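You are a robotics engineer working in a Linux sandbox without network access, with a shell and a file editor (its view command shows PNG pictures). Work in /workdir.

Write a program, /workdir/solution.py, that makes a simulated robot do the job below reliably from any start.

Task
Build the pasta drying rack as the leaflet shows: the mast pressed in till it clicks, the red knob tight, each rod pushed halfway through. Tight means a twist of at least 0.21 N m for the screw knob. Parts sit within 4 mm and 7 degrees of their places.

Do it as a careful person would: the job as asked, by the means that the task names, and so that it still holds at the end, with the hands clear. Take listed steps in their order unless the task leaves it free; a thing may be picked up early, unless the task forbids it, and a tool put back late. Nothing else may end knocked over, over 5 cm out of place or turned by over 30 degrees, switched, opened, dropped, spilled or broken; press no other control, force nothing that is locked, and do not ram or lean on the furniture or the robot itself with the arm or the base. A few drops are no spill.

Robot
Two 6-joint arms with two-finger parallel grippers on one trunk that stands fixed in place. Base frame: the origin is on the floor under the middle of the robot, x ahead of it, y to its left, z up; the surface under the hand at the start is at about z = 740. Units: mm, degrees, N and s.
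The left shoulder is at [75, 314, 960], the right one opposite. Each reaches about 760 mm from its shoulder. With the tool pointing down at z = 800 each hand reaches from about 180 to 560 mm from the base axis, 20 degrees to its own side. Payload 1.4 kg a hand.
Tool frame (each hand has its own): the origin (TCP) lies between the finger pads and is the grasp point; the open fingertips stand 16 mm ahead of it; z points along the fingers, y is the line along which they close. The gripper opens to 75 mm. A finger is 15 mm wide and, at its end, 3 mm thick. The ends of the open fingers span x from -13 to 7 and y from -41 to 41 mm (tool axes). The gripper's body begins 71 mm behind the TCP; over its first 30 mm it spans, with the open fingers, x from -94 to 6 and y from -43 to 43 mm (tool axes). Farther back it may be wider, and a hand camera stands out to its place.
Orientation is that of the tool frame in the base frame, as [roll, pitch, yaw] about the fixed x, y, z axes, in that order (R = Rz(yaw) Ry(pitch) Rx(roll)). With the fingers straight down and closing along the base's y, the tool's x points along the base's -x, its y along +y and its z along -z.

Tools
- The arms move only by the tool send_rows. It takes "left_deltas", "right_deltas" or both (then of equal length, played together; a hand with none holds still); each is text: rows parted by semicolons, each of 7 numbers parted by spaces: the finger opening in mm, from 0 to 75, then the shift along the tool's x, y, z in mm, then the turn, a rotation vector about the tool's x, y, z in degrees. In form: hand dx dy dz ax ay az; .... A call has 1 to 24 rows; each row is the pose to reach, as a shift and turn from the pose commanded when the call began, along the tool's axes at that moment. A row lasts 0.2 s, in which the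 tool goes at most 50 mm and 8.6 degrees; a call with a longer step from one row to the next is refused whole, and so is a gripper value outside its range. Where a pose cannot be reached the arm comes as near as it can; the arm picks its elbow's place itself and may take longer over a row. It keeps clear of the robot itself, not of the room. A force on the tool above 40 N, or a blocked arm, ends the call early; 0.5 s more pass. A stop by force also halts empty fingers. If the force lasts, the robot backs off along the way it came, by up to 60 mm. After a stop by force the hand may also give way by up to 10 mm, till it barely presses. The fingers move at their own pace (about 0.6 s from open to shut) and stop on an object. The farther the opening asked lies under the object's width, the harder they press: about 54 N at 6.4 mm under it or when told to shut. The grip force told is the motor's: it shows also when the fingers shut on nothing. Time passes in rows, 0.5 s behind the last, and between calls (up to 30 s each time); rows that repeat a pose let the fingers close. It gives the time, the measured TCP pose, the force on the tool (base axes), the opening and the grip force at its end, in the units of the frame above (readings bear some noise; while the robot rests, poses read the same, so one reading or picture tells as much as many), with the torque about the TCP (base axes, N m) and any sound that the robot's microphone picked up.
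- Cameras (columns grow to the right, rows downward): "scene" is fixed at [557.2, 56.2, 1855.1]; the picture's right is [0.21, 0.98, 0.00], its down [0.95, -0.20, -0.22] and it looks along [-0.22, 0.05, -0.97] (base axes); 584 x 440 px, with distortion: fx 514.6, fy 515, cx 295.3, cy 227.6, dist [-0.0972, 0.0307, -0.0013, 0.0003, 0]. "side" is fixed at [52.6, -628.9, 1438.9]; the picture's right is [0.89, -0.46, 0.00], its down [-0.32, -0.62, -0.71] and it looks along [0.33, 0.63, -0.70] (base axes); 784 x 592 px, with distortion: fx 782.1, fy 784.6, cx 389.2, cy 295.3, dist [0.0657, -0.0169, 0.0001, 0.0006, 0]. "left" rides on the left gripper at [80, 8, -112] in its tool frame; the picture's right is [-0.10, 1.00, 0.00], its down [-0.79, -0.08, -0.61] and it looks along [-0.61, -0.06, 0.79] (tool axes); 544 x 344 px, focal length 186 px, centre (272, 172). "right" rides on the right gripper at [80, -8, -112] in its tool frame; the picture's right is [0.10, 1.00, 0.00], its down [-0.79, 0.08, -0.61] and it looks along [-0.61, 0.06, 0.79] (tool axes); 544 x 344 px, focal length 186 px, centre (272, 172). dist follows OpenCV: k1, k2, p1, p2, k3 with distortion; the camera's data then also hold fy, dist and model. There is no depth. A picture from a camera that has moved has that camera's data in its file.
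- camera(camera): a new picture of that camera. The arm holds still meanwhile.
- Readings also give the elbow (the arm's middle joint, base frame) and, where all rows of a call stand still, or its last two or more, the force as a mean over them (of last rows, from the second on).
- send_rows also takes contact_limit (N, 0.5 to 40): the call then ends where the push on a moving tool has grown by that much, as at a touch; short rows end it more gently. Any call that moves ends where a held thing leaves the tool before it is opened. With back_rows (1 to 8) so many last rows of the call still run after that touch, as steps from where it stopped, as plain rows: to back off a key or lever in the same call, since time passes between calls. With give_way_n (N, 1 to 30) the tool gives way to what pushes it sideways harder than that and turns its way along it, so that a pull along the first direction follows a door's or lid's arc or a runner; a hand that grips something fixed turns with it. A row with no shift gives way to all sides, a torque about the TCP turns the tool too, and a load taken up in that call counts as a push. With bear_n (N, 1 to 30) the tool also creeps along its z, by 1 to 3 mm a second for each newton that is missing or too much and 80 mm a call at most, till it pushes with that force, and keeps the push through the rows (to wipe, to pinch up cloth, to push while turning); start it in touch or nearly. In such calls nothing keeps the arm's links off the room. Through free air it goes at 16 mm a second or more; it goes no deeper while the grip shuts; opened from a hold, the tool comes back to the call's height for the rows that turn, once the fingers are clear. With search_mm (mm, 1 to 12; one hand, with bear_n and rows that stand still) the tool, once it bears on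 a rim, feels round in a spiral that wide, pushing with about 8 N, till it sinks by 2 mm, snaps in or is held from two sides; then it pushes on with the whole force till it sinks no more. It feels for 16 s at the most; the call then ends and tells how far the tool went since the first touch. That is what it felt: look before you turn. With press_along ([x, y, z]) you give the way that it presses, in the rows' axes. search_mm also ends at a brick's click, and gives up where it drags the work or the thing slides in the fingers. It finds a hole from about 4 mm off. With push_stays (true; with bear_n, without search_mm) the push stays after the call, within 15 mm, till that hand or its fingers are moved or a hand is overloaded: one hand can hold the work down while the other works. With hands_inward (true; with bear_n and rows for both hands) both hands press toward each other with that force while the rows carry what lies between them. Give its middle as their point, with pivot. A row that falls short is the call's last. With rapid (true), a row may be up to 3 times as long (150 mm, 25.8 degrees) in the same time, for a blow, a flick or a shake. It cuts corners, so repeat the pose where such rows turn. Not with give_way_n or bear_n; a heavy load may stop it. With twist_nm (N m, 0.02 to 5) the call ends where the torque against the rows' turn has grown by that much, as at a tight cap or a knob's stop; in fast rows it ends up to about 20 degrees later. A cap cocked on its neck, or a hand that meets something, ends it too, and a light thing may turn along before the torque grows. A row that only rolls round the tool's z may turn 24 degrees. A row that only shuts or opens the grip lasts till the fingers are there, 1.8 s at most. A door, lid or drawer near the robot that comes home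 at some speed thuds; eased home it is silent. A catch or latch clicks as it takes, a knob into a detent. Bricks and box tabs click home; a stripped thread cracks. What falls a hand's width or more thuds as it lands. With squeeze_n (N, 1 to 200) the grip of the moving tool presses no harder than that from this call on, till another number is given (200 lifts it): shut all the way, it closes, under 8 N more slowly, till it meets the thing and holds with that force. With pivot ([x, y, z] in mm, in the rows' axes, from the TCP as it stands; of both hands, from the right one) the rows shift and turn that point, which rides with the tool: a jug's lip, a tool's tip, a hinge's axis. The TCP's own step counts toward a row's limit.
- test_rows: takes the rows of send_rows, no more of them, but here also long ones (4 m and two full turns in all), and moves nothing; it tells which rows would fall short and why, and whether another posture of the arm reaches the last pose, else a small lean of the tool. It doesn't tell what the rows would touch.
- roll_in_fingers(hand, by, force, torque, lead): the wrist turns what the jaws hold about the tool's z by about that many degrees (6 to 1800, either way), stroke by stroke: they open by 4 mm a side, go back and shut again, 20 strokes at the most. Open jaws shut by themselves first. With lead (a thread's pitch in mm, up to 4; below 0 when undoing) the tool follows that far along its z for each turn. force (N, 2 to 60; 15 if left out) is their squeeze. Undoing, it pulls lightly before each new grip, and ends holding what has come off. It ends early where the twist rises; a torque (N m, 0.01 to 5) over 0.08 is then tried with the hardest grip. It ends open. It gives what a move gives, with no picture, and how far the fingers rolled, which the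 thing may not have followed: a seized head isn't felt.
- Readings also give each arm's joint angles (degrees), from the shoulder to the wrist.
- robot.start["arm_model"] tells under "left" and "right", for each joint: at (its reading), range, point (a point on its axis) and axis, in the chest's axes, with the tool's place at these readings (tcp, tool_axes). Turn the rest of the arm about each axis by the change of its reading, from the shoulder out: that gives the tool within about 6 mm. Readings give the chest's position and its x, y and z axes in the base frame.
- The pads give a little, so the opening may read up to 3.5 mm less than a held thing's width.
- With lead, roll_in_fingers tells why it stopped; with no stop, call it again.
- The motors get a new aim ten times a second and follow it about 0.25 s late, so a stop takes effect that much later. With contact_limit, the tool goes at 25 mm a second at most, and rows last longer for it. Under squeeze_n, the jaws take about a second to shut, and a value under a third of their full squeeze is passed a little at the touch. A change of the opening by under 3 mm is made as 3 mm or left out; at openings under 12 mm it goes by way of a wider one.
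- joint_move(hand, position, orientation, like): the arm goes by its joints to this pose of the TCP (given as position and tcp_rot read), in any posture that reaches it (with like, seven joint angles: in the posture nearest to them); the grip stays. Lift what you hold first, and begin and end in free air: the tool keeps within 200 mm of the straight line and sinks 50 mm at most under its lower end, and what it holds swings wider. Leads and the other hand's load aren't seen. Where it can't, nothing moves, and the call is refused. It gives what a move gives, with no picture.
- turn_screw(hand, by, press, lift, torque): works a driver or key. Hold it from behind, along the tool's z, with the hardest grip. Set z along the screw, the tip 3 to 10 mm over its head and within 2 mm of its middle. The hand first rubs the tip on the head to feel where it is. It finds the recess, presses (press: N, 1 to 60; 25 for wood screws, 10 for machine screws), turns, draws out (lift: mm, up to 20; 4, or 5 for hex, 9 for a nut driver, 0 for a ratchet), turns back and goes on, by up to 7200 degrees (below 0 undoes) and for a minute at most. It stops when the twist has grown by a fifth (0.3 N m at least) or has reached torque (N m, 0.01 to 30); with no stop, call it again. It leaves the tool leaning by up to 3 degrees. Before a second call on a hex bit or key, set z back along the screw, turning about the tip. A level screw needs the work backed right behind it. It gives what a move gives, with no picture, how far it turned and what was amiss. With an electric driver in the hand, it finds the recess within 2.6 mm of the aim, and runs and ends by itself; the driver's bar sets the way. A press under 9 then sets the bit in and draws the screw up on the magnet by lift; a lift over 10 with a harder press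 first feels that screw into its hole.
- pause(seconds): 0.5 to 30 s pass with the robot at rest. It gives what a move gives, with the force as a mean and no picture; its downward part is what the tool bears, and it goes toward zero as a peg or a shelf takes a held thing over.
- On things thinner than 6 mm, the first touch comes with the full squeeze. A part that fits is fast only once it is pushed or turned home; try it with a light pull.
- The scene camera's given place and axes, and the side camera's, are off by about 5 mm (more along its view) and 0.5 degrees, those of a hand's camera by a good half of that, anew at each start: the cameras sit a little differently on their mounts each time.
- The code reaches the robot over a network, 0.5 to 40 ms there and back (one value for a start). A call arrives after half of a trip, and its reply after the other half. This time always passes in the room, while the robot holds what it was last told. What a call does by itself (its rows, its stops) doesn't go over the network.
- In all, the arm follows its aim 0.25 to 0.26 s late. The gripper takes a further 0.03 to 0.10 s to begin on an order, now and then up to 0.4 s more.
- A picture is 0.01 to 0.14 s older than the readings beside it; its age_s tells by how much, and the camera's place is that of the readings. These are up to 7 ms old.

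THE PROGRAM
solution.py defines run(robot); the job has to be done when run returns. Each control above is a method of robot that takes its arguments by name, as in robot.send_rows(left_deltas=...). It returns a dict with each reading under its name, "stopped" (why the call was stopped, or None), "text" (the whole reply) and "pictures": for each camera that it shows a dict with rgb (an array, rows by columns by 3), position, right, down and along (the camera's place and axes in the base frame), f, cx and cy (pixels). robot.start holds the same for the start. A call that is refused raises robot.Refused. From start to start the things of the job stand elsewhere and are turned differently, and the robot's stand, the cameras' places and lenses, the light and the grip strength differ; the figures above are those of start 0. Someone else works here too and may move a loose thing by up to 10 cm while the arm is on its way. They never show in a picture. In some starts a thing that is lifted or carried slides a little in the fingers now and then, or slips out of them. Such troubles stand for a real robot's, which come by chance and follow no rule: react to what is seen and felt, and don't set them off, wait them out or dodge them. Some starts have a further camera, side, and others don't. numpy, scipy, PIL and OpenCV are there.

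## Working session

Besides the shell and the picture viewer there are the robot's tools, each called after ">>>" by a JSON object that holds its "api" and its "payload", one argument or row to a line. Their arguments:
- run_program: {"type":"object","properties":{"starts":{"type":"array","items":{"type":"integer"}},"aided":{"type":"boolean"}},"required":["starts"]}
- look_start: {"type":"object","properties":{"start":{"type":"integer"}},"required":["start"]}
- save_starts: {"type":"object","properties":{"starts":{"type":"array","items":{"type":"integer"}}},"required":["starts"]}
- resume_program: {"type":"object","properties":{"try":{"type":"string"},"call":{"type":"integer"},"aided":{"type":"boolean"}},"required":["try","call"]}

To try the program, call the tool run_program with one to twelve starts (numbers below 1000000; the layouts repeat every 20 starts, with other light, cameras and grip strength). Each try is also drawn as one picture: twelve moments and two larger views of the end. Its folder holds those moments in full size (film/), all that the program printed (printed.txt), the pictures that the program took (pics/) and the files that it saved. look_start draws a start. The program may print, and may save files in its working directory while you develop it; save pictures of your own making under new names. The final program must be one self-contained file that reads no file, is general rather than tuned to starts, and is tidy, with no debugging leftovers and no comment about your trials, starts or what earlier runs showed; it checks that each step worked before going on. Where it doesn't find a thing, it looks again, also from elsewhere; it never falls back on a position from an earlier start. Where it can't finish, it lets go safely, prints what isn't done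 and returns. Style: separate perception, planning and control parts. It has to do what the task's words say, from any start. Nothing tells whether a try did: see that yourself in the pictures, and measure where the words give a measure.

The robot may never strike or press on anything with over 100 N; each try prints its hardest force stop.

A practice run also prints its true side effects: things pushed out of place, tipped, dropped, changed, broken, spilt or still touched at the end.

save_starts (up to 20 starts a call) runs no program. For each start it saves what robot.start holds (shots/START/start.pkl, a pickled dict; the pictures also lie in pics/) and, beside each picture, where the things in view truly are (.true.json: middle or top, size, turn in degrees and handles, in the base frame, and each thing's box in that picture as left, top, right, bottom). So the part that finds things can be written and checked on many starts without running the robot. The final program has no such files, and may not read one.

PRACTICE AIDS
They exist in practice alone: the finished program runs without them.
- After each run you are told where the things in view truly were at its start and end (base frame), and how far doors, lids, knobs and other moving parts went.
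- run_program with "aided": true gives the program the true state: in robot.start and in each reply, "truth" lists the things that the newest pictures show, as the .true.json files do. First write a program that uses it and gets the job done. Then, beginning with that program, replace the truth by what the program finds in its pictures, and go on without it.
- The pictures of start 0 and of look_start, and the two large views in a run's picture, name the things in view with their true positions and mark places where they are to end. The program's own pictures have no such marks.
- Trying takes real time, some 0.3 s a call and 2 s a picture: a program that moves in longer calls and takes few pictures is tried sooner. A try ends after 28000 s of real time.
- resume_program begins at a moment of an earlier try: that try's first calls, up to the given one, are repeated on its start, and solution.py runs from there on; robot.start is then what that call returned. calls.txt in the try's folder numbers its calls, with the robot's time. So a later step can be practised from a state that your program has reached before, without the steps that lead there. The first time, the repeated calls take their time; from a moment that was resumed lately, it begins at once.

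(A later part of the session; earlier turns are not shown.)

```bash
cd /workdir && wc -l src/*.py && for s in 66 67 68 69 70 71 72 73 74 75 76 77; do echo "== $s"; grep "SETBACK\|Not done" runs/027_start$s/log.txt | cut -c1-200; done
```

```text
   176 src/a_geometry.py
   161 src/b_parts.py
   193 src/c_arm.py
   431 src/d_vision.py
   181 src/e_finder.py
   166 src/f_room.py
   475 src/g_grasps.py
   239 src/h_control.py
   228 src/i_bench.py
   333 src/j_skills.py
   277 src/k_mating.py
   157 src/l_job.py
  3017 total
== 66
== 67
 181  303.8 SETBACK at 'put the spacer on': the spacer can't be found  ['attempt', 'stack_up', 'mount', 'fetch', 'find']
 202  339.2 SETBACK at 'put the spacer on': the spacer can't be found  ['attempt', 'stack_up', 'mount', 'fetch', 'find']
 242  408.6 SETBACK at 'put the spacer on': the spacer can't be found  ['attempt', 'stack_up', 'mount', 'fetch', 'find']
 263  443.4 SETBACK at 'put the spacer on': the spacer can't be found  ['attempt', 'stack_up', 'mount', 'fetch', 'find']
 303  512.7 SETBACK at 'put the spacer on': the spacer can't be found  ['attempt', 'stack_up', 'mount', 'fetch', 'find']
 324  548.3 SETBACK at 'put the spacer on': the spacer can't be found  ['attempt', 'stack_up', 'mount', 'fetch', 'find']
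== 68
 603  791.8 SETBACK at 'put the spacer on': the spacer doesn't go in  ['attempt', 'stack_up', 'mount', 'enter']
 744  943.7 SETBACK at 'put the spacer on': the rack has been moved  ['attempt', 'stack_up', 'mount', 'enter', 'align', 'look']
 750  955.5 SETBACK at 'put the spacer on': no place for the spacer  ['attempt', 'recover', 'put_aside', 'set_down']
1184 1480.3 SETBACK at 'put the spacer on': the spacer doesn't go in  ['attempt', 'stack_up', 'mount', 'enter']
1190 1490.2 SETBACK at 'put the spacer on': no place for the spacer  ['attempt', 'recover', 'put_aside', 'set_down']
1620 2012.8 SETBACK at 'put the spacer on': the spacer doesn't go in  ['attempt', 'stack_up', 'mount', 'enter']
== 69
== 70
 180  282.5 SETBACK at 'put the spacer on': the spacer has been moved  ['attempt', 'stack_up', 'mount', 'fetch', 'take']
== 71
  20   42.5 SETBACK at 'make room for the rack': the short block has been moved  ['attempt', 'make_room', 'clear_away', 'take']
== 72
  98  147.2 SETBACK at 'press the mast in': the mast doesn't click  ['attempt', 'raise_mast', 'mount', 'press']
 129  185.9 SETBACK at 'press the mast in': the mast doesn't click  ['attempt', 'raise_mast', 'mount', 'press']
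 207  298.7 SETBACK at 'set the rack within reach': the fingers didn't get round the mast  ['attempt', 'place_rack', 'slide', 'close_on']
 216  308.6 SETBACK at 'set the rack within reach': the fingers didn't get round the mast  ['attempt', 'place_rack', 'slide', 'close_on']
 228  329.8 SETBACK at 'set the rack within reach': the fingers didn't get round the mast  ['attempt', 'place_rack', 'slide', 'close_on']
 243  351.6 SETBACK at 'set the rack within reach': stopped in row 6 (right hand): the arm was blocked; the commanded pose is now the measured one  ['attempt', 'place_rack', 'slide', 'line', 'follow',
== 73
1026 1405.2 SETBACK at 'push rod 2 through the medium block': the rod sticks in its hole  ['attempt', 'thread_rod', 'mount', 'centre']
1194 1625.5 SETBACK at 'see that the rods are halfway through': the hand has no room at the rod  ['attempt', 'check_rods', 'recentre']
1197 1627.2 SETBACK at 'see that the rods are halfway through': the hand has no room at the rod  ['attempt', 'check_rods', 'recentre']
1201 1628.8 SETBACK at 'see that the rods are halfway through': the hand has no room at the rod  ['attempt', 'check_rods', 'recentre']
1204 1630.7 SETBACK at 'see that the rods are halfway through': the hand has no room at the rod  ['attempt', 'check_rods', 'recentre']
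1208 1632.4 SETBACK at 'see that the rods are halfway through': the hand has no room at the rod  ['attempt', 'check_rods', 'recentre']
1211 1634.3 SETBACK at 'see that the rods are halfway through': the hand has no room at the rod  ['attempt', 'check_rods', 'recentre']
== 74
  60  108.5 SETBACK at 'press the mast in': out of reach  ['attempt', 'raise_mast', 'mount', 'press', 'push_on', 'line', 'follow', 'send']
  74  143.5 SETBACK at 'press the mast in': the rack has been moved  ['attempt', 'raise_mast', 'mount', 'enter', 'align', 'look']
 132  271.5 SETBACK at 'press the mast in': the foot can't be found  ['attempt', 'raise_mast', 'find']
 188  388.0 SETBACK at 'press the mast in': the foot can't be found  ['attempt', 'raise_mast', 'find']
 244  503.2 SETBACK at 'press the mast in': the foot can't be found  ['attempt', 'raise_mast', 'find']
 300  620.6 SETBACK at 'press the mast in': the foot can't be found  ['attempt', 'raise_mast', 'find']
== 75
 843 1295.8 SETBACK test the hand has no room at the rod
== 76
== 77
 896 1378.4 SETBACK test the hand has no room at the rod
```

```bash
cd /workdir && cat src/a_*.py src/b_*.py src/c_*.py
```

```text
"""Builds the pasta drying rack with two soft arms, guided by the hand cameras."""
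import collections
import contextlib
import copy
import functools
import itertools

import cv2
import numpy as np
from scipy.spatial import ConvexHull
from scipy.spatial.transform import Rotation

cv2.setNumThreads(1)

# =====================================================================================
# Geometry: poses are 4 x 4 matrices, lengths are mm and angles degrees
# =====================================================================================

EX, EY, EZ = np.eye(3)


def unit(v):
    v = np.asarray(v, float)
    return v / (np.linalg.norm(v, axis=-1, keepdims=True) + 1e-12)


def cross(a, b):
    a, b = np.asarray(a), np.asarray(b)
    return np.stack([a[..., 1] * b[..., 2] - a[..., 2] * b[..., 1], a[..., 2] * b[..., 0] - a[..., 0] * b[..., 2],
                     a[..., 0] * b[..., 1] - a[..., 1] * b[..., 0]], -1)


def shift(x=0.0, y=0.0, z=0.0):
    pose = np.eye(4)
    pose[:3, 3] = x, y, z
    return pose


def turn(rotvec):
    """The pose that turns by a rotation vector."""
    x, y, z = np.radians(rotvec)
    angle = np.sqrt(x * x + y * y + z * z) + 1e-12
    k = np.array([[0, -z, y], [z, 0, -x], [-y, x, 0]]) / angle
    pose = np.eye(4)
    pose[:3, :3] += np.sin(angle) * k + (1 - np.cos(angle)) * k @ k
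    return pose


def rot_x(angle):
    return turn((angle, 0, 0))


def rot_y(angle):
    return turn((0, angle, 0))


def rot_z(angle):
    return turn((0, 0, angle))


def frame(origin, x, y, z):
    pose = np.eye(4)
    pose[:3] = np.column_stack([x, y, z, origin])
    return pose


def inverse(pose):
    return np.linalg.inv(pose)


def place(pose, points):
    return np.asarray(points) @ pose[:3, :3].T + pose[:3, 3]


def rotvec_of(pose):
    return Rotation.from_matrix(pose[:3, :3]).as_rotvec(degrees=True)


def difference(a, b):
    """Shift and turn (base axes, about the pose's own origin) that take pose b to pose a."""
    return np.r_[a[:3, 3] - b[:3, 3], rotvec_of(a[:3, :3] @ b[:3, :3].T)]


def nudged(pose, step):
    moved = pose.copy()
    moved[:3, :3] = turn(step[3:])[:3, :3] @ pose[:3, :3]
    moved[:3, 3] += step[:3]
    return moved


def stepped(step):
    """The pose that shifts by step[:3] and turns by step[3:]."""
    return nudged(np.eye(4), step)


def adjoint(pose):
    """Takes a step in the pose's own axes to a twist (mm, radians) about the base frame's origin."""
    matrix = np.zeros((6, 6))
    matrix[:3, :3], matrix[3:, 3:] = pose[:3, :3], np.radians(pose[:3, :3])
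    matrix[:3, 3:] = cross(pose[:3, 3], matrix[3:, 3:].T).T
    return matrix


def blend(a, b, share):
    return nudged(a, difference(b, a) * share)


def heading(vector):
    return np.degrees(np.arctan2(vector[1], vector[0]))


def wrapped(angle, period=360.0):
    return (angle + period / 2) % period - period / 2


def angle_between(a, b):
    return np.degrees(np.arccos(np.clip(unit(a) @ unit(b), -1, 1)))


class Solid:
    """A convex solid, as corner points and as face planes."""

    def __init__(self, corners):
        self.corners = np.asarray(corners, float)
        self.planes = np.unique(np.round(ConvexHull(self.corners).equations, 5), axis=0)
        self.middle = (self.corners.min(0) + self.corners.max(0)) / 2
        self.radius = np.linalg.norm(self.corners - self.middle, axis=1).max()

    def clearance(self, points):
        """About how far points lie outside (below 0: inside)."""
        return (points @ self.planes[:, :3].T + self.planes[:, 3]).max(-1)

    def entry(self, eye, points, grow=0.0):
        """The share of the way from eye to each point at which the solid begins (inf: never)."""
        height = self.planes[:, :3] @ eye + self.planes[:, 3] - grow
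        slope = (points - eye) @ self.planes[:, :3].T
        share = -height / np.where(np.abs(slope) < 1e-9, 1e-9, slope)
        first = np.where(slope <= -1e-9, share, -np.inf).max(1)
        last = np.where(slope > -1e-9, share, np.inf).min(1)
        return np.where((first < last) & (first > 0), first, np.inf)


def box(x, y, z):
    return Solid(list(itertools.product(x, y, z)))


def drum(radius, z, sides=12, x=0.0):
    ring = np.radians(np.arange(sides) * 360 / sides)
    return Solid([(x + radius * np.cos(a), radius * np.sin(a), h) for a in ring for h in z])


class Frame:
    """Something with a pose, which stands in the room or rides on a parent frame."""

    def __init__(self, offset, parent=None):
        self.offset, self.parent, self.slot = offset, parent, None

    @property
    def pose(self):
        return self.offset if self.parent is None else self.parent.pose @ self.offset

    def rides_on(self, other):
        return self.parent is not None and (self.parent is other or self.parent.rides_on(other))

    def twists(self, count):
        """How the frame moves with each of the estimator's unknowns."""
        twists = np.zeros((6, count)) if self.parent is None else self.parent.twists(count)
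        if self.slot is not None:
            twists[:, self.slot] += self.own_twists()
        return twists

    def own_twists(self):
        return adjoint(self.pose)

    def correct(self, step):
        self.offset = self.offset @ stepped(step)


# =====================================================================================
# The parts: each has its origin in the middle of its bottom face and z along its axis
# =====================================================================================

WOOD, BROWN, RED, MARBLE, STEEL, BLACK, MAT = range(7)
TABLE_Z = 740.0


class Shape:
    """Solids, for hiding and for clearance, and edge samples, for fitting to pictures.

    A sample is a point on the core line of a rounded edge, with the line's direction, the rounding's
    radius and the normals of the two faces that meet. The limb of a cylinder has side = 1 or -1.
    """

    def __init__(self, material):
        self.material = material
        self.solids = []
        self._rows = []

    def _sample(self, point, along, radius, face_a, face_b, side=0, inner=False, material=None):
        self._rows.append([*point, *along, *face_a, *face_b, radius, side, inner,
                           self.material if material is None else material])

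    def add_box(self, x, y, z, roundings=(0.5, 0.5, 0.5), top=True, bottom=True):
        self.solids.append(box(x, y, z))
        span = np.array([x, y, z], float)
        for k, rounding in enumerate(roundings):
            i, j = (k + 1) % 3, (k + 2) % 3
            length = span[k, 1] - span[k, 0] - 4
            count = int(np.clip(length / 3, 2, 24))
            for end_i, end_j in itertools.product((0, 1), repeat=2):
                a, b = np.eye(3)[i] * (2 * end_i - 1), np.eye(3)[j] * (2 * end_j - 1)
                if (a[2] + b[2] > 0 and not top) or (a[2] + b[2] < 0 and not bottom):
                    continue
                for n in range(count):
                    point = np.zeros(3)
                    point[[i, j, k]] = span[i, end_i], span[j, end_j], span[k, 0] + 2 + length * (n + 0.5) / count
                    self._sample(point - rounding * (a + b), np.eye(3)[k], rounding, a, b)
        return self

    def add_drum(self, radius, z, rounding=0.6, count=32, top=True, bottom=True, material=None):
        self.solids.append(drum(radius, z))
        steps = int(np.clip((z[1] - z[0] - 3) / 3, 1, 50))
        for n, side in itertools.product(range(steps), (1, -1)):
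            height = z[0] + 1.5 + (z[1] - z[0] - 3) * (n + 0.5) / steps
            self._sample((0, 0, height), EZ, radius, EX, EX, side, material=material)
        for height, up, wanted in ((z[0], -EZ, bottom), (z[1], EZ, top)):
            for a in np.radians(np.arange(count) * 360 / count) if wanted else ():
                out = np.array([np.cos(a), np.sin(a), 0])
                self._sample(out * (radius - rounding) + EZ * height - up * rounding, cross(EZ, out), rounding, out, up,
                             material=material)
        return self

    def add_solid(self, solid):
        self.solids.append(solid)
        return self

    def add_square_hole(self, width, height, up):
        for out, n in itertools.product((EX, EY, -EX, -EY), np.linspace(-0.32, 0.32, 4)):
            along = cross(EZ, out)
            self._sample((out / 2 + along * n) * width + EZ * height, along, 0, up, -out, inner=True)
        return self

    def add_round_hole(self, middle, radius, normal, count=12):
        u = unit(cross(normal, (0.6, 0.0, 0.8)))
        for a in np.radians(np.arange(count) * 360 / count):
            out = u * np.cos(a) + cross(normal, u) * np.sin(a)
            self._sample(np.asarray(middle) + out * radius, cross(normal, out), 0, normal, -out, inner=True)
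        return self

    def done(self):
        rows = np.array(self._rows, float).reshape(-1, 16)
        self.point, self.along, self.face_a, self.face_b = (rows[:, k:k + 3] for k in (0, 3, 6, 9))
        self.radius, self.side = rows[:, 12], rows[:, 13]
        self.inner, self.materials = rows[:, 14] > 0, rows[:, 15].astype(int)
        self.corners = np.vstack([solid.corners for solid in self.solids])
        self.middle = (self.corners.min(0) + self.corners.max(0)) / 2
        self.size = np.ptp(self.corners, axis=0)
        return self


def both(half):
    return -half, half


BLOCK_HEIGHT, SPACER_HEIGHT, COLLAR_HEIGHT, KNOB_HEIGHT, FOOT_HEIGHT = 24.0, 26.0, 9.0, 26.0, 30.0
BLOCK_LENGTH = {"short block": 84.0, "medium block": 112.0, "long block": 140.0}
TENON, SHOULDER, SHAFT_TOP, MAST_LENGTH = 18.5, 168.5, 291.5, 317.0
ROD_LENGTH, ROD_HOLE_INSET = 260.0, 14.0


def block_shape(length):
    shape = Shape(WOOD).add_box(both(length / 2), both(18), (0, BLOCK_HEIGHT))
    shape.add_square_hole(17.5, BLOCK_HEIGHT, EZ).add_square_hole(17.5, 0, -EZ)
    for end, side in itertools.product((1, -1), repeat=2):
        shape.add_round_hole((end * (length / 2 - ROD_HOLE_INSET), side * 18, BLOCK_HEIGHT / 2), 5.7, side * EY)
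    return shape.done()


SHAPES = {name: block_shape(length) for name, length in BLOCK_LENGTH.items()}
SHAPES.update({
    "foot": Shape(MARBLE).add_box(both(70), both(70), (0, FOOT_HEIGHT), (1.5, 1.5, 1.5))
    .add_square_hole(23, FOOT_HEIGHT, EZ).done(),
    "mast": Shape(WOOD).add_box(both(10.2), both(10.2), (0, TENON), (2, 2, 0.5), top=False)
    .add_box(both(14), both(14), (TENON, SHOULDER)).add_box(both(8.2), both(8.2), (SHOULDER, SHAFT_TOP), (2.8, 2.8, 0.5), bottom=False)
    .add_drum(3.4, (SHAFT_TOP, MAST_LENGTH), 1.2, count=8, bottom=False, material=STEEL).done(),
    "spacer": Shape(BROWN).add_box(both(14), both(14), (0, SPACER_HEIGHT))
    .add_square_hole(17.5, SPACER_HEIGHT, EZ).add_square_hole(17.5, 0, -EZ).done(),
    "collar": Shape(BROWN).add_drum(20, (0, COLLAR_HEIGHT), count=40)
    .add_round_hole((0, 0, COLLAR_HEIGHT), 4.4, EZ).add_round_hole((0, 0, 0), 4.4, -EZ).done(),
    "knob": Shape(RED).add_drum(9.8, (0, 7.8), top=False).add_drum(15.8, (7.8, 21), top=False)
    .add_drum(15.8, (18, KNOB_HEIGHT), 5.8, bottom=False).done(),
    "rod": Shape(WOOD).add_drum(5, (0, ROD_LENGTH), 1.0, count=10).done(),
    "rod rest": Shape(BROWN).add_box(both(108), (72, 88), (0, 12)).add_box(both(108), (-88, -72), (0, 12))
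    .add_box(both(8), both(72), (0, 4)).done(),
    "leaflet": Shape(MARBLE).add_box((0, 2), both(212), (0, 300))
    .add_solid(Solid([(x, y, z) for x, z in ((3, 2), (3, 260), (164, 95)) for y in both(210)])).done(),
})
WEIGHTS = {"mast": 1.05, "short block": 0.4, "medium block": 0.55, "long block": 0.7, "spacer": 0.08, "collar": 0.07,
           "knob": 0.2, "rod": 0.13}
ROUND = ("collar", "knob", "rod")
KIT = ["foot", "mast", *BLOCK_LENGTH, "spacer", "spacer", "collar", "knob"] + ["rod"] * 6


class Lie:
    """A way for a part to lie: its pose from the place on the table under its middle."""

    def __init__(self, kind, tipped=(0, 0, 0), period=180.0, lift=0.0, usual=True):
        corners = place(turn(tipped), SHAPES[kind].corners)
        low, high = corners.min(0), corners.max(0)
        self.kind, self.period, self.usual, self.lift, self.size = kind, period, usual, lift, high - low
        self.pose = shift(*-(low + high)[:2] / 2, lift - low[2]) @ turn(tipped)
        self.heights = TABLE_Z + lift + self.size[2] * np.array([0, 0.5, 1])

    def at(self, x, y, yaw):
        return shift(x, y, TABLE_Z) @ rot_z(yaw) @ self.pose


LIES = [Lie("foot", period=90), Lie("mast", (0, 90, 0), 360), Lie("rod", (0, 90, 0), lift=12),
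        Lie("spacer", period=90), Lie("collar", period=0), Lie("knob", period=0),
        *(Lie(kind) for kind in BLOCK_LENGTH), *(Lie(kind, (90, 0, 0), usual=False) for kind in BLOCK_LENGTH),
        Lie("rod", (0, 90, 0), usual=False), Lie("spacer", (0, 90, 0), usual=False),
        Lie("knob", (0, 180, 0), 0, usual=False), Lie("knob", (0, 90, 0), 360, usual=False)]


class Body(Frame):
    """A shape at a pose."""

    def __init__(self, kind, offset, parent=None, shape=None):
        super().__init__(offset, parent)
        self.kind, self.shape = kind, shape or SHAPES[kind]

    @property
    def middle(self):
        return place(self.pose, self.shape.middle)

    def at(self, pose):
        return Body(self.kind, pose, shape=self.shape)


# =====================================================================================
# The arms: kinematics, their errors, and the room that they take up
# =====================================================================================

SHOULDERS = {"left": shift(60, 300, 960), "right": shift(60, -300, 960)}
JOINT_AXES = (2, 1, 1, 1, 0, 2)
JOINT_PLACES = np.array([(0, 0, 0), (20, 0, 0), (0, 0, 264), (-60, 0, 245), (0, 0, 74), (0, 0, 0)], float)
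TOOL_PLACE = np.array([44.0, 0.0, 166.3])
JOINT_RANGES = np.array([(-148, 173), (-88, 118), (2, 175), (-88, 88), (-88, 88), (-118, 118)], float)
JOINT_STIFFNESS = np.radians([80, 80, 80, 10, 10, 10])
JOINT_FRICTION = np.array([0.45, 0.55, 0.55, 0.65, 0.65, 0.6])
LOAD_FRICTION = np.array([0.0, 0.06, 0.04, 0.15, 0.3, 0.0])
MAX_OPENING, STRAIGHT_ELBOW = 75.0, 16.0


def links(angles):
    """The poses of the six links and of the tool, from the shoulder, for any number of postures."""
    radians = np.radians(angles)
    poses = np.tile(np.eye(4), radians.shape[:-1] + (7, 1, 1))
    poses[..., :6, :3, 3], poses[..., 6, :3, 3] = JOINT_PLACES, TOOL_PLACE
    cos, sin = np.cos(radians), np.sin(radians)
    for k, axis in enumerate(JOINT_AXES):
        i, j = (axis + 1) % 3, (axis + 2) % 3
        poses[..., k, i, i] = poses[..., k, j, j] = cos[..., k]
        poses[..., k, j, i], poses[..., k, i, j] = sin[..., k], -sin[..., k]
    for k in range(1, 7):
        poses[..., k, :, :] = poses[..., k - 1, :, :] @ poses[..., k, :, :]
    return poses


def joint_lines(poses):
    """A point on each joint's axis, and the axis, from the links' poses."""
    return poses[..., :6, :3, 3], np.stack([poses[..., k, :3, axis] for k, axis in enumerate(JOINT_AXES)], -2)


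def joint_effects(poses, point):
    """How a point on the tool shifts (mm) and how the tool turns (degrees) for a degree of each joint."""
    points, axes = joint_lines(poses)
    return np.hstack([cross(np.radians(axes), point - points), axes]).T


def posture(tool):
    """The joint angles for tool poses given from the shoulder; nan where they are out of reach."""
    axes = tool[..., :3, :3]
    wrist = tool[..., :3, 3] - axes @ TOOL_PLACE
    swing = np.arctan2(wrist[..., 1], wrist[..., 0])
    cos, sin = np.cos(swing)[..., None], np.sin(swing)[..., None]
    ahead, aside = cos * axes[..., 0, :] + sin * axes[..., 1, :], cos * axes[..., 1, :] - sin * axes[..., 0, :]
    pitch = (np.arctan2(ahead[..., 2], axes[..., 2, 2]) + 1) % (2 * np.pi) - 1
    out = np.hypot(wrist[..., 0], wrist[..., 1]) - JOINT_PLACES[1, 0] - JOINT_PLACES[4, 2] * np.sin(pitch)
    up = wrist[..., 2] - JOINT_PLACES[4, 2] * np.cos(pitch)
    upper, fore = np.linalg.norm(JOINT_PLACES[2:4], axis=1)
    cosine = (out ** 2 + up ** 2 - upper ** 2 - fore ** 2) / (2 * upper * fore)
    bend = np.arccos(np.where(np.abs(cosine) < 1, cosine, np.nan))
    lean = np.arctan2(out, up) - np.arctan2(fore * np.sin(bend), upper + fore * np.cos(bend))
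    elbow = bend - np.arctan2(JOINT_PLACES[3, 0], JOINT_PLACES[3, 2])
    return np.degrees(np.stack([swing, lean, elbow, pitch - lean - elbow, -np.arcsin(np.clip(aside[..., 2], -1, 1)),
                                np.arctan2(aside[..., 0], aside[..., 1])], -1))


def slackness(angles):
    """0 for a firm posture. It grows as the elbow straightens or the wrist folds, where the robot sets its joints less exactly."""
    bend, fold = np.radians(angles[..., 2]) + np.arctan2(*JOINT_PLACES[3, ::2]), np.radians(angles[..., 4])
    return np.clip(0.72 / np.nan_to_num(np.sin(bend) ** 2 * np.abs(np.cos(fold)) + 1e-3, nan=1e-3) - 1, 0, 20)


def weight_torques(angles):
    """About what torque (N m) the arm's own weight puts on each joint."""
    poses = links(angles)
    points, axes = joint_lines(poses)
    torques = np.zeros(np.shape(angles))
    for link, middle, mass in ((1, (0, 0, 132), 1.3), (2, (-30, 0, 122), 1.0), (3, (0, 0, 74), 0.8), (5, (0, 0, 80), 0.7)):
        arms = (poses[..., link, :3, :] @ (*middle, 1))[..., None, :] - points
        torques[..., :link + 1] += (cross(arms, EZ * -9.81e-3 * mass) * axes).sum(-1)[..., :link + 1]
    return torques


class Hand(Frame):
    """The true tool frame. A joint lies off its motor by a fixed offset, by sag, by play and by a passing rest."""

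    USUAL_ERRORS = np.array([(0, 0, 0, 0, 0, 0), (0, 0.03, 0.05, 0.35, 0.5, 0), (0.15, 0, 0, 0.08, 0.12, 0.1), (0,) * 6])
    ERROR_SIGMA = np.array([(1.5, 2, 2, 3, 3, 3), (0.01, 0.1, 0.15, 0.3, 0.4, 0.01), (0.05, 0.01, 0.01, 0.05, 0.07, 0.06),
                            (0.06, 0.09, 0.09, 0.13, 0.12, 0.1)])

    def __init__(self, side):
        super().__init__(np.eye(4), Frame(SHOULDERS[side]))
        self.side, self.errors, self.opening = side, self.USUAL_ERRORS, MAX_OPENING
        self.trail, self.strain, self.barred = np.zeros(6), np.zeros(6), []
        self.set_motors(np.zeros(6))

    def _causes(self, motors):
        torques = weight_torques(motors) + self.strain
        return np.stack([np.ones_like(torques), torques, np.clip(self.trail + 10 * torques, -1, 1), np.ones_like(torques)], -2)

    def set_motors(self, motors):
        self.motors, self.causes = motors, self._causes(motors)
        self.correct(np.zeros(self.errors.size))

    def correct(self, step):
        self.errors = self.errors + step.reshape(self.errors.shape)
        self.angles = self.motors + (self.errors * self.causes).sum(0)
        self.offset = links(self.angles)[6]

    def jacobian(self, angles, point):
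        return joint_effects(self.parent.pose @ links(angles), point)

    def own_twists(self):
        twists = self.jacobian(self.angles, np.zeros(3))
        twists[3:] = np.radians(twists[3:])
        return np.hstack([twists * cause for cause in self.causes])

    def motors_for(self, angles):
        return angles - (self.errors * self._causes(angles - self.errors[0])).sum(-2)

    def angles_for(self, poses):
        return posture(inverse(self.parent.pose) @ poses)

    def pose_at(self, angles):
        return self.parent.pose @ links(angles)[..., 6, :, :]

    def leeway(self, angles):
        """How many degrees the tightest joint has left; far below 0 for what is out of reach."""
        motors = angles - self.errors[0]
        spare = np.minimum(motors - JOINT_RANGES[:, 0], JOINT_RANGES[:, 1] - motors)
        spare[..., 2] = np.minimum(spare[..., 2], (np.minimum(motors, angles)[..., 2] - STRAIGHT_ELBOW) / 1.5)
        return np.nan_to_num(spare.min(-1), nan=-99.0)


def chain(start, end, count):
    """A row of balls (x, y, z, radius)."""
    return np.linspace(start, end, count)


def finger_balls(side, opening):
    """Balls along the rims of a finger, which is a wedge that flares toward the tool's -x."""
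    rims = np.vstack([chain((3.2, 2, 13.2, 2.8), (-5.5, 2, 13.2, 2.8), 3),
                      chain((3, 2.2, 8, 3), (2, 4.5, -16, 5), 5), chain((1, 8, -27, 8), (-3, 15, -54, 15), 3),
                      chain((-10, 2.2, 9, 3), (-32, 4.5, -18, 5), 7), chain((-42, 8, -32, 8), (-62, 15, -54, 13), 3),
                      [(-6, 3, -2, 4), (-14, 5, -18, 7), (-20, 11, -38, 13), (-32, 15, -56, 15),
                       (-78, 8, -58, 10), (-78, 22, -58, 10), (-89, 8, -60, 8), (-89, 22, -60, 8)]])
    return rims * (1, side, 1, 1) + (0, side * opening / 2, 0, 0)


def tool_balls(side, opening):
    """The first FINGER_BALLS of them are the fingers."""
    lens = 8 if side == "left" else -8
    plate = [(x, y, -80, 13) for x in (-83, -63, -44, -24, -4) for y in (-36, -18, 0, 18, 36)]
    racks = [(x, y * (opening / 2 + 20), -72, 14) for x in (-72, -44, -16, -4) for y in (1, -1)]
    return np.vstack([finger_balls(1, opening), finger_balls(-1, opening), plate, racks, [(-82, 0, -106, 19)],
                      chain((-44, 0, -108, 32), (-44, 0, -178, 33), 4), chain((-5, lens, -121, 8), (70, lens, -121, 8), 6),
                      [(87, lens, -121, 17)]])


FINGER_BALLS = 2 * len(finger_balls(1, 0))
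LINK_BALLS = {1: chain((0, 0, 40, 46), (0, 0, 264, 48), 6),
              2: np.vstack([[(-45, 0, 15, 54)], chain((-60, 0, 55, 42), (-60, 0, 245, 45), 6)]),
              3: np.array([(-45, 0, 74, 37), (-70, 0, 74, 37), (-35, 0, 25, 44)], float)}


def arm_balls(hand, angles, opening, load=()):
    """The balls of the tool, then of its load, then of the links: middles for each posture, and radii."""
    poses = hand.parent.pose @ links(angles)
    groups = [(6, np.vstack([tool_balls(hand.side, opening), np.reshape(load, (-1, 4))])), *LINK_BALLS.items()]
    middles = [balls[:, :3] @ np.swapaxes(poses[..., k, :3, :3], -1, -2) + poses[..., k, None, :3, 3] for k, balls in groups]
    return np.concatenate(middles, -2), np.concatenate([balls[:, 3] for _, balls in groups])


@functools.lru_cache(32)
def tool_shape(opening):
    tool = Shape(BLACK).add_solid(box((-94, 6), both(max(45, opening / 2 + 33)), (-92, -66)))
    tool.add_solid(drum(30, (-200, -92), 8, -44)).add_solid(box((-94, -70), both(16), (-118, -92)))
    tool.add_solid(box((-15, 75), both(13), (-128, -116))).add_solid(box((88, 106), both(20), (-137, -106)))
    outlines = ([(6, 16, 3), (-9, 16, 3), (6, -20, 10), (-38, -20, 10)], [(6, -20, 10), (-38, -20, 10), (7, -40, 20), (-62, -40, 20)],
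                [(7, -40, 20), (-62, -40, 20), (7, -54, 31), (-94, -54, 31), (7, -66, 31), (-94, -66, 31)])
    for side, outline in itertools.product((1, -1), outlines):
        tool.add_solid(Solid([(x, side * (opening / 2 + y), z) for x, z, thick in outline for y in (0, thick)]))
    return tool


def arm_bodies(hand, angles=None, opening=None):
    """The arm as solids: as it is, or as it would be."""
    poses, tool = hand.parent.pose @ links(hand.angles if angles is None else angles), tool_shape(round(opening or hand.opening))
    bodies = [Body("hand", np.eye(4), hand, tool) if angles is None else Body("hand", poses[6], shape=tool)]
    return bodies + [Body("link", poses[k], shape=shape) for k, shape in LINK_SHAPES.items()]


LINK_SHAPES = {1: Shape(BLACK).add_solid(drum(44, (-115, 300), 8)), 2: Shape(BLACK).add_solid(drum(46, (-20, 280), 8, -55)),
               3: Shape(BLACK).add_solid(box((-100, -10), both(34), (0, 108)))}
STAND = Body("stand", np.eye(4), shape=Shape(BLACK).add_solid(box((-80, 170), both(425), (792, 850)))
             .add_solid(box((-85, -15), both(35), (850, 1400))).add_solid(box((-170, 60), both(120), (1400, 1650)))
             .add_solid(box((18, 102), (258, 342), (850, 995))).add_solid(box((18, 102), (-342, -258), (850, 995))))
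```

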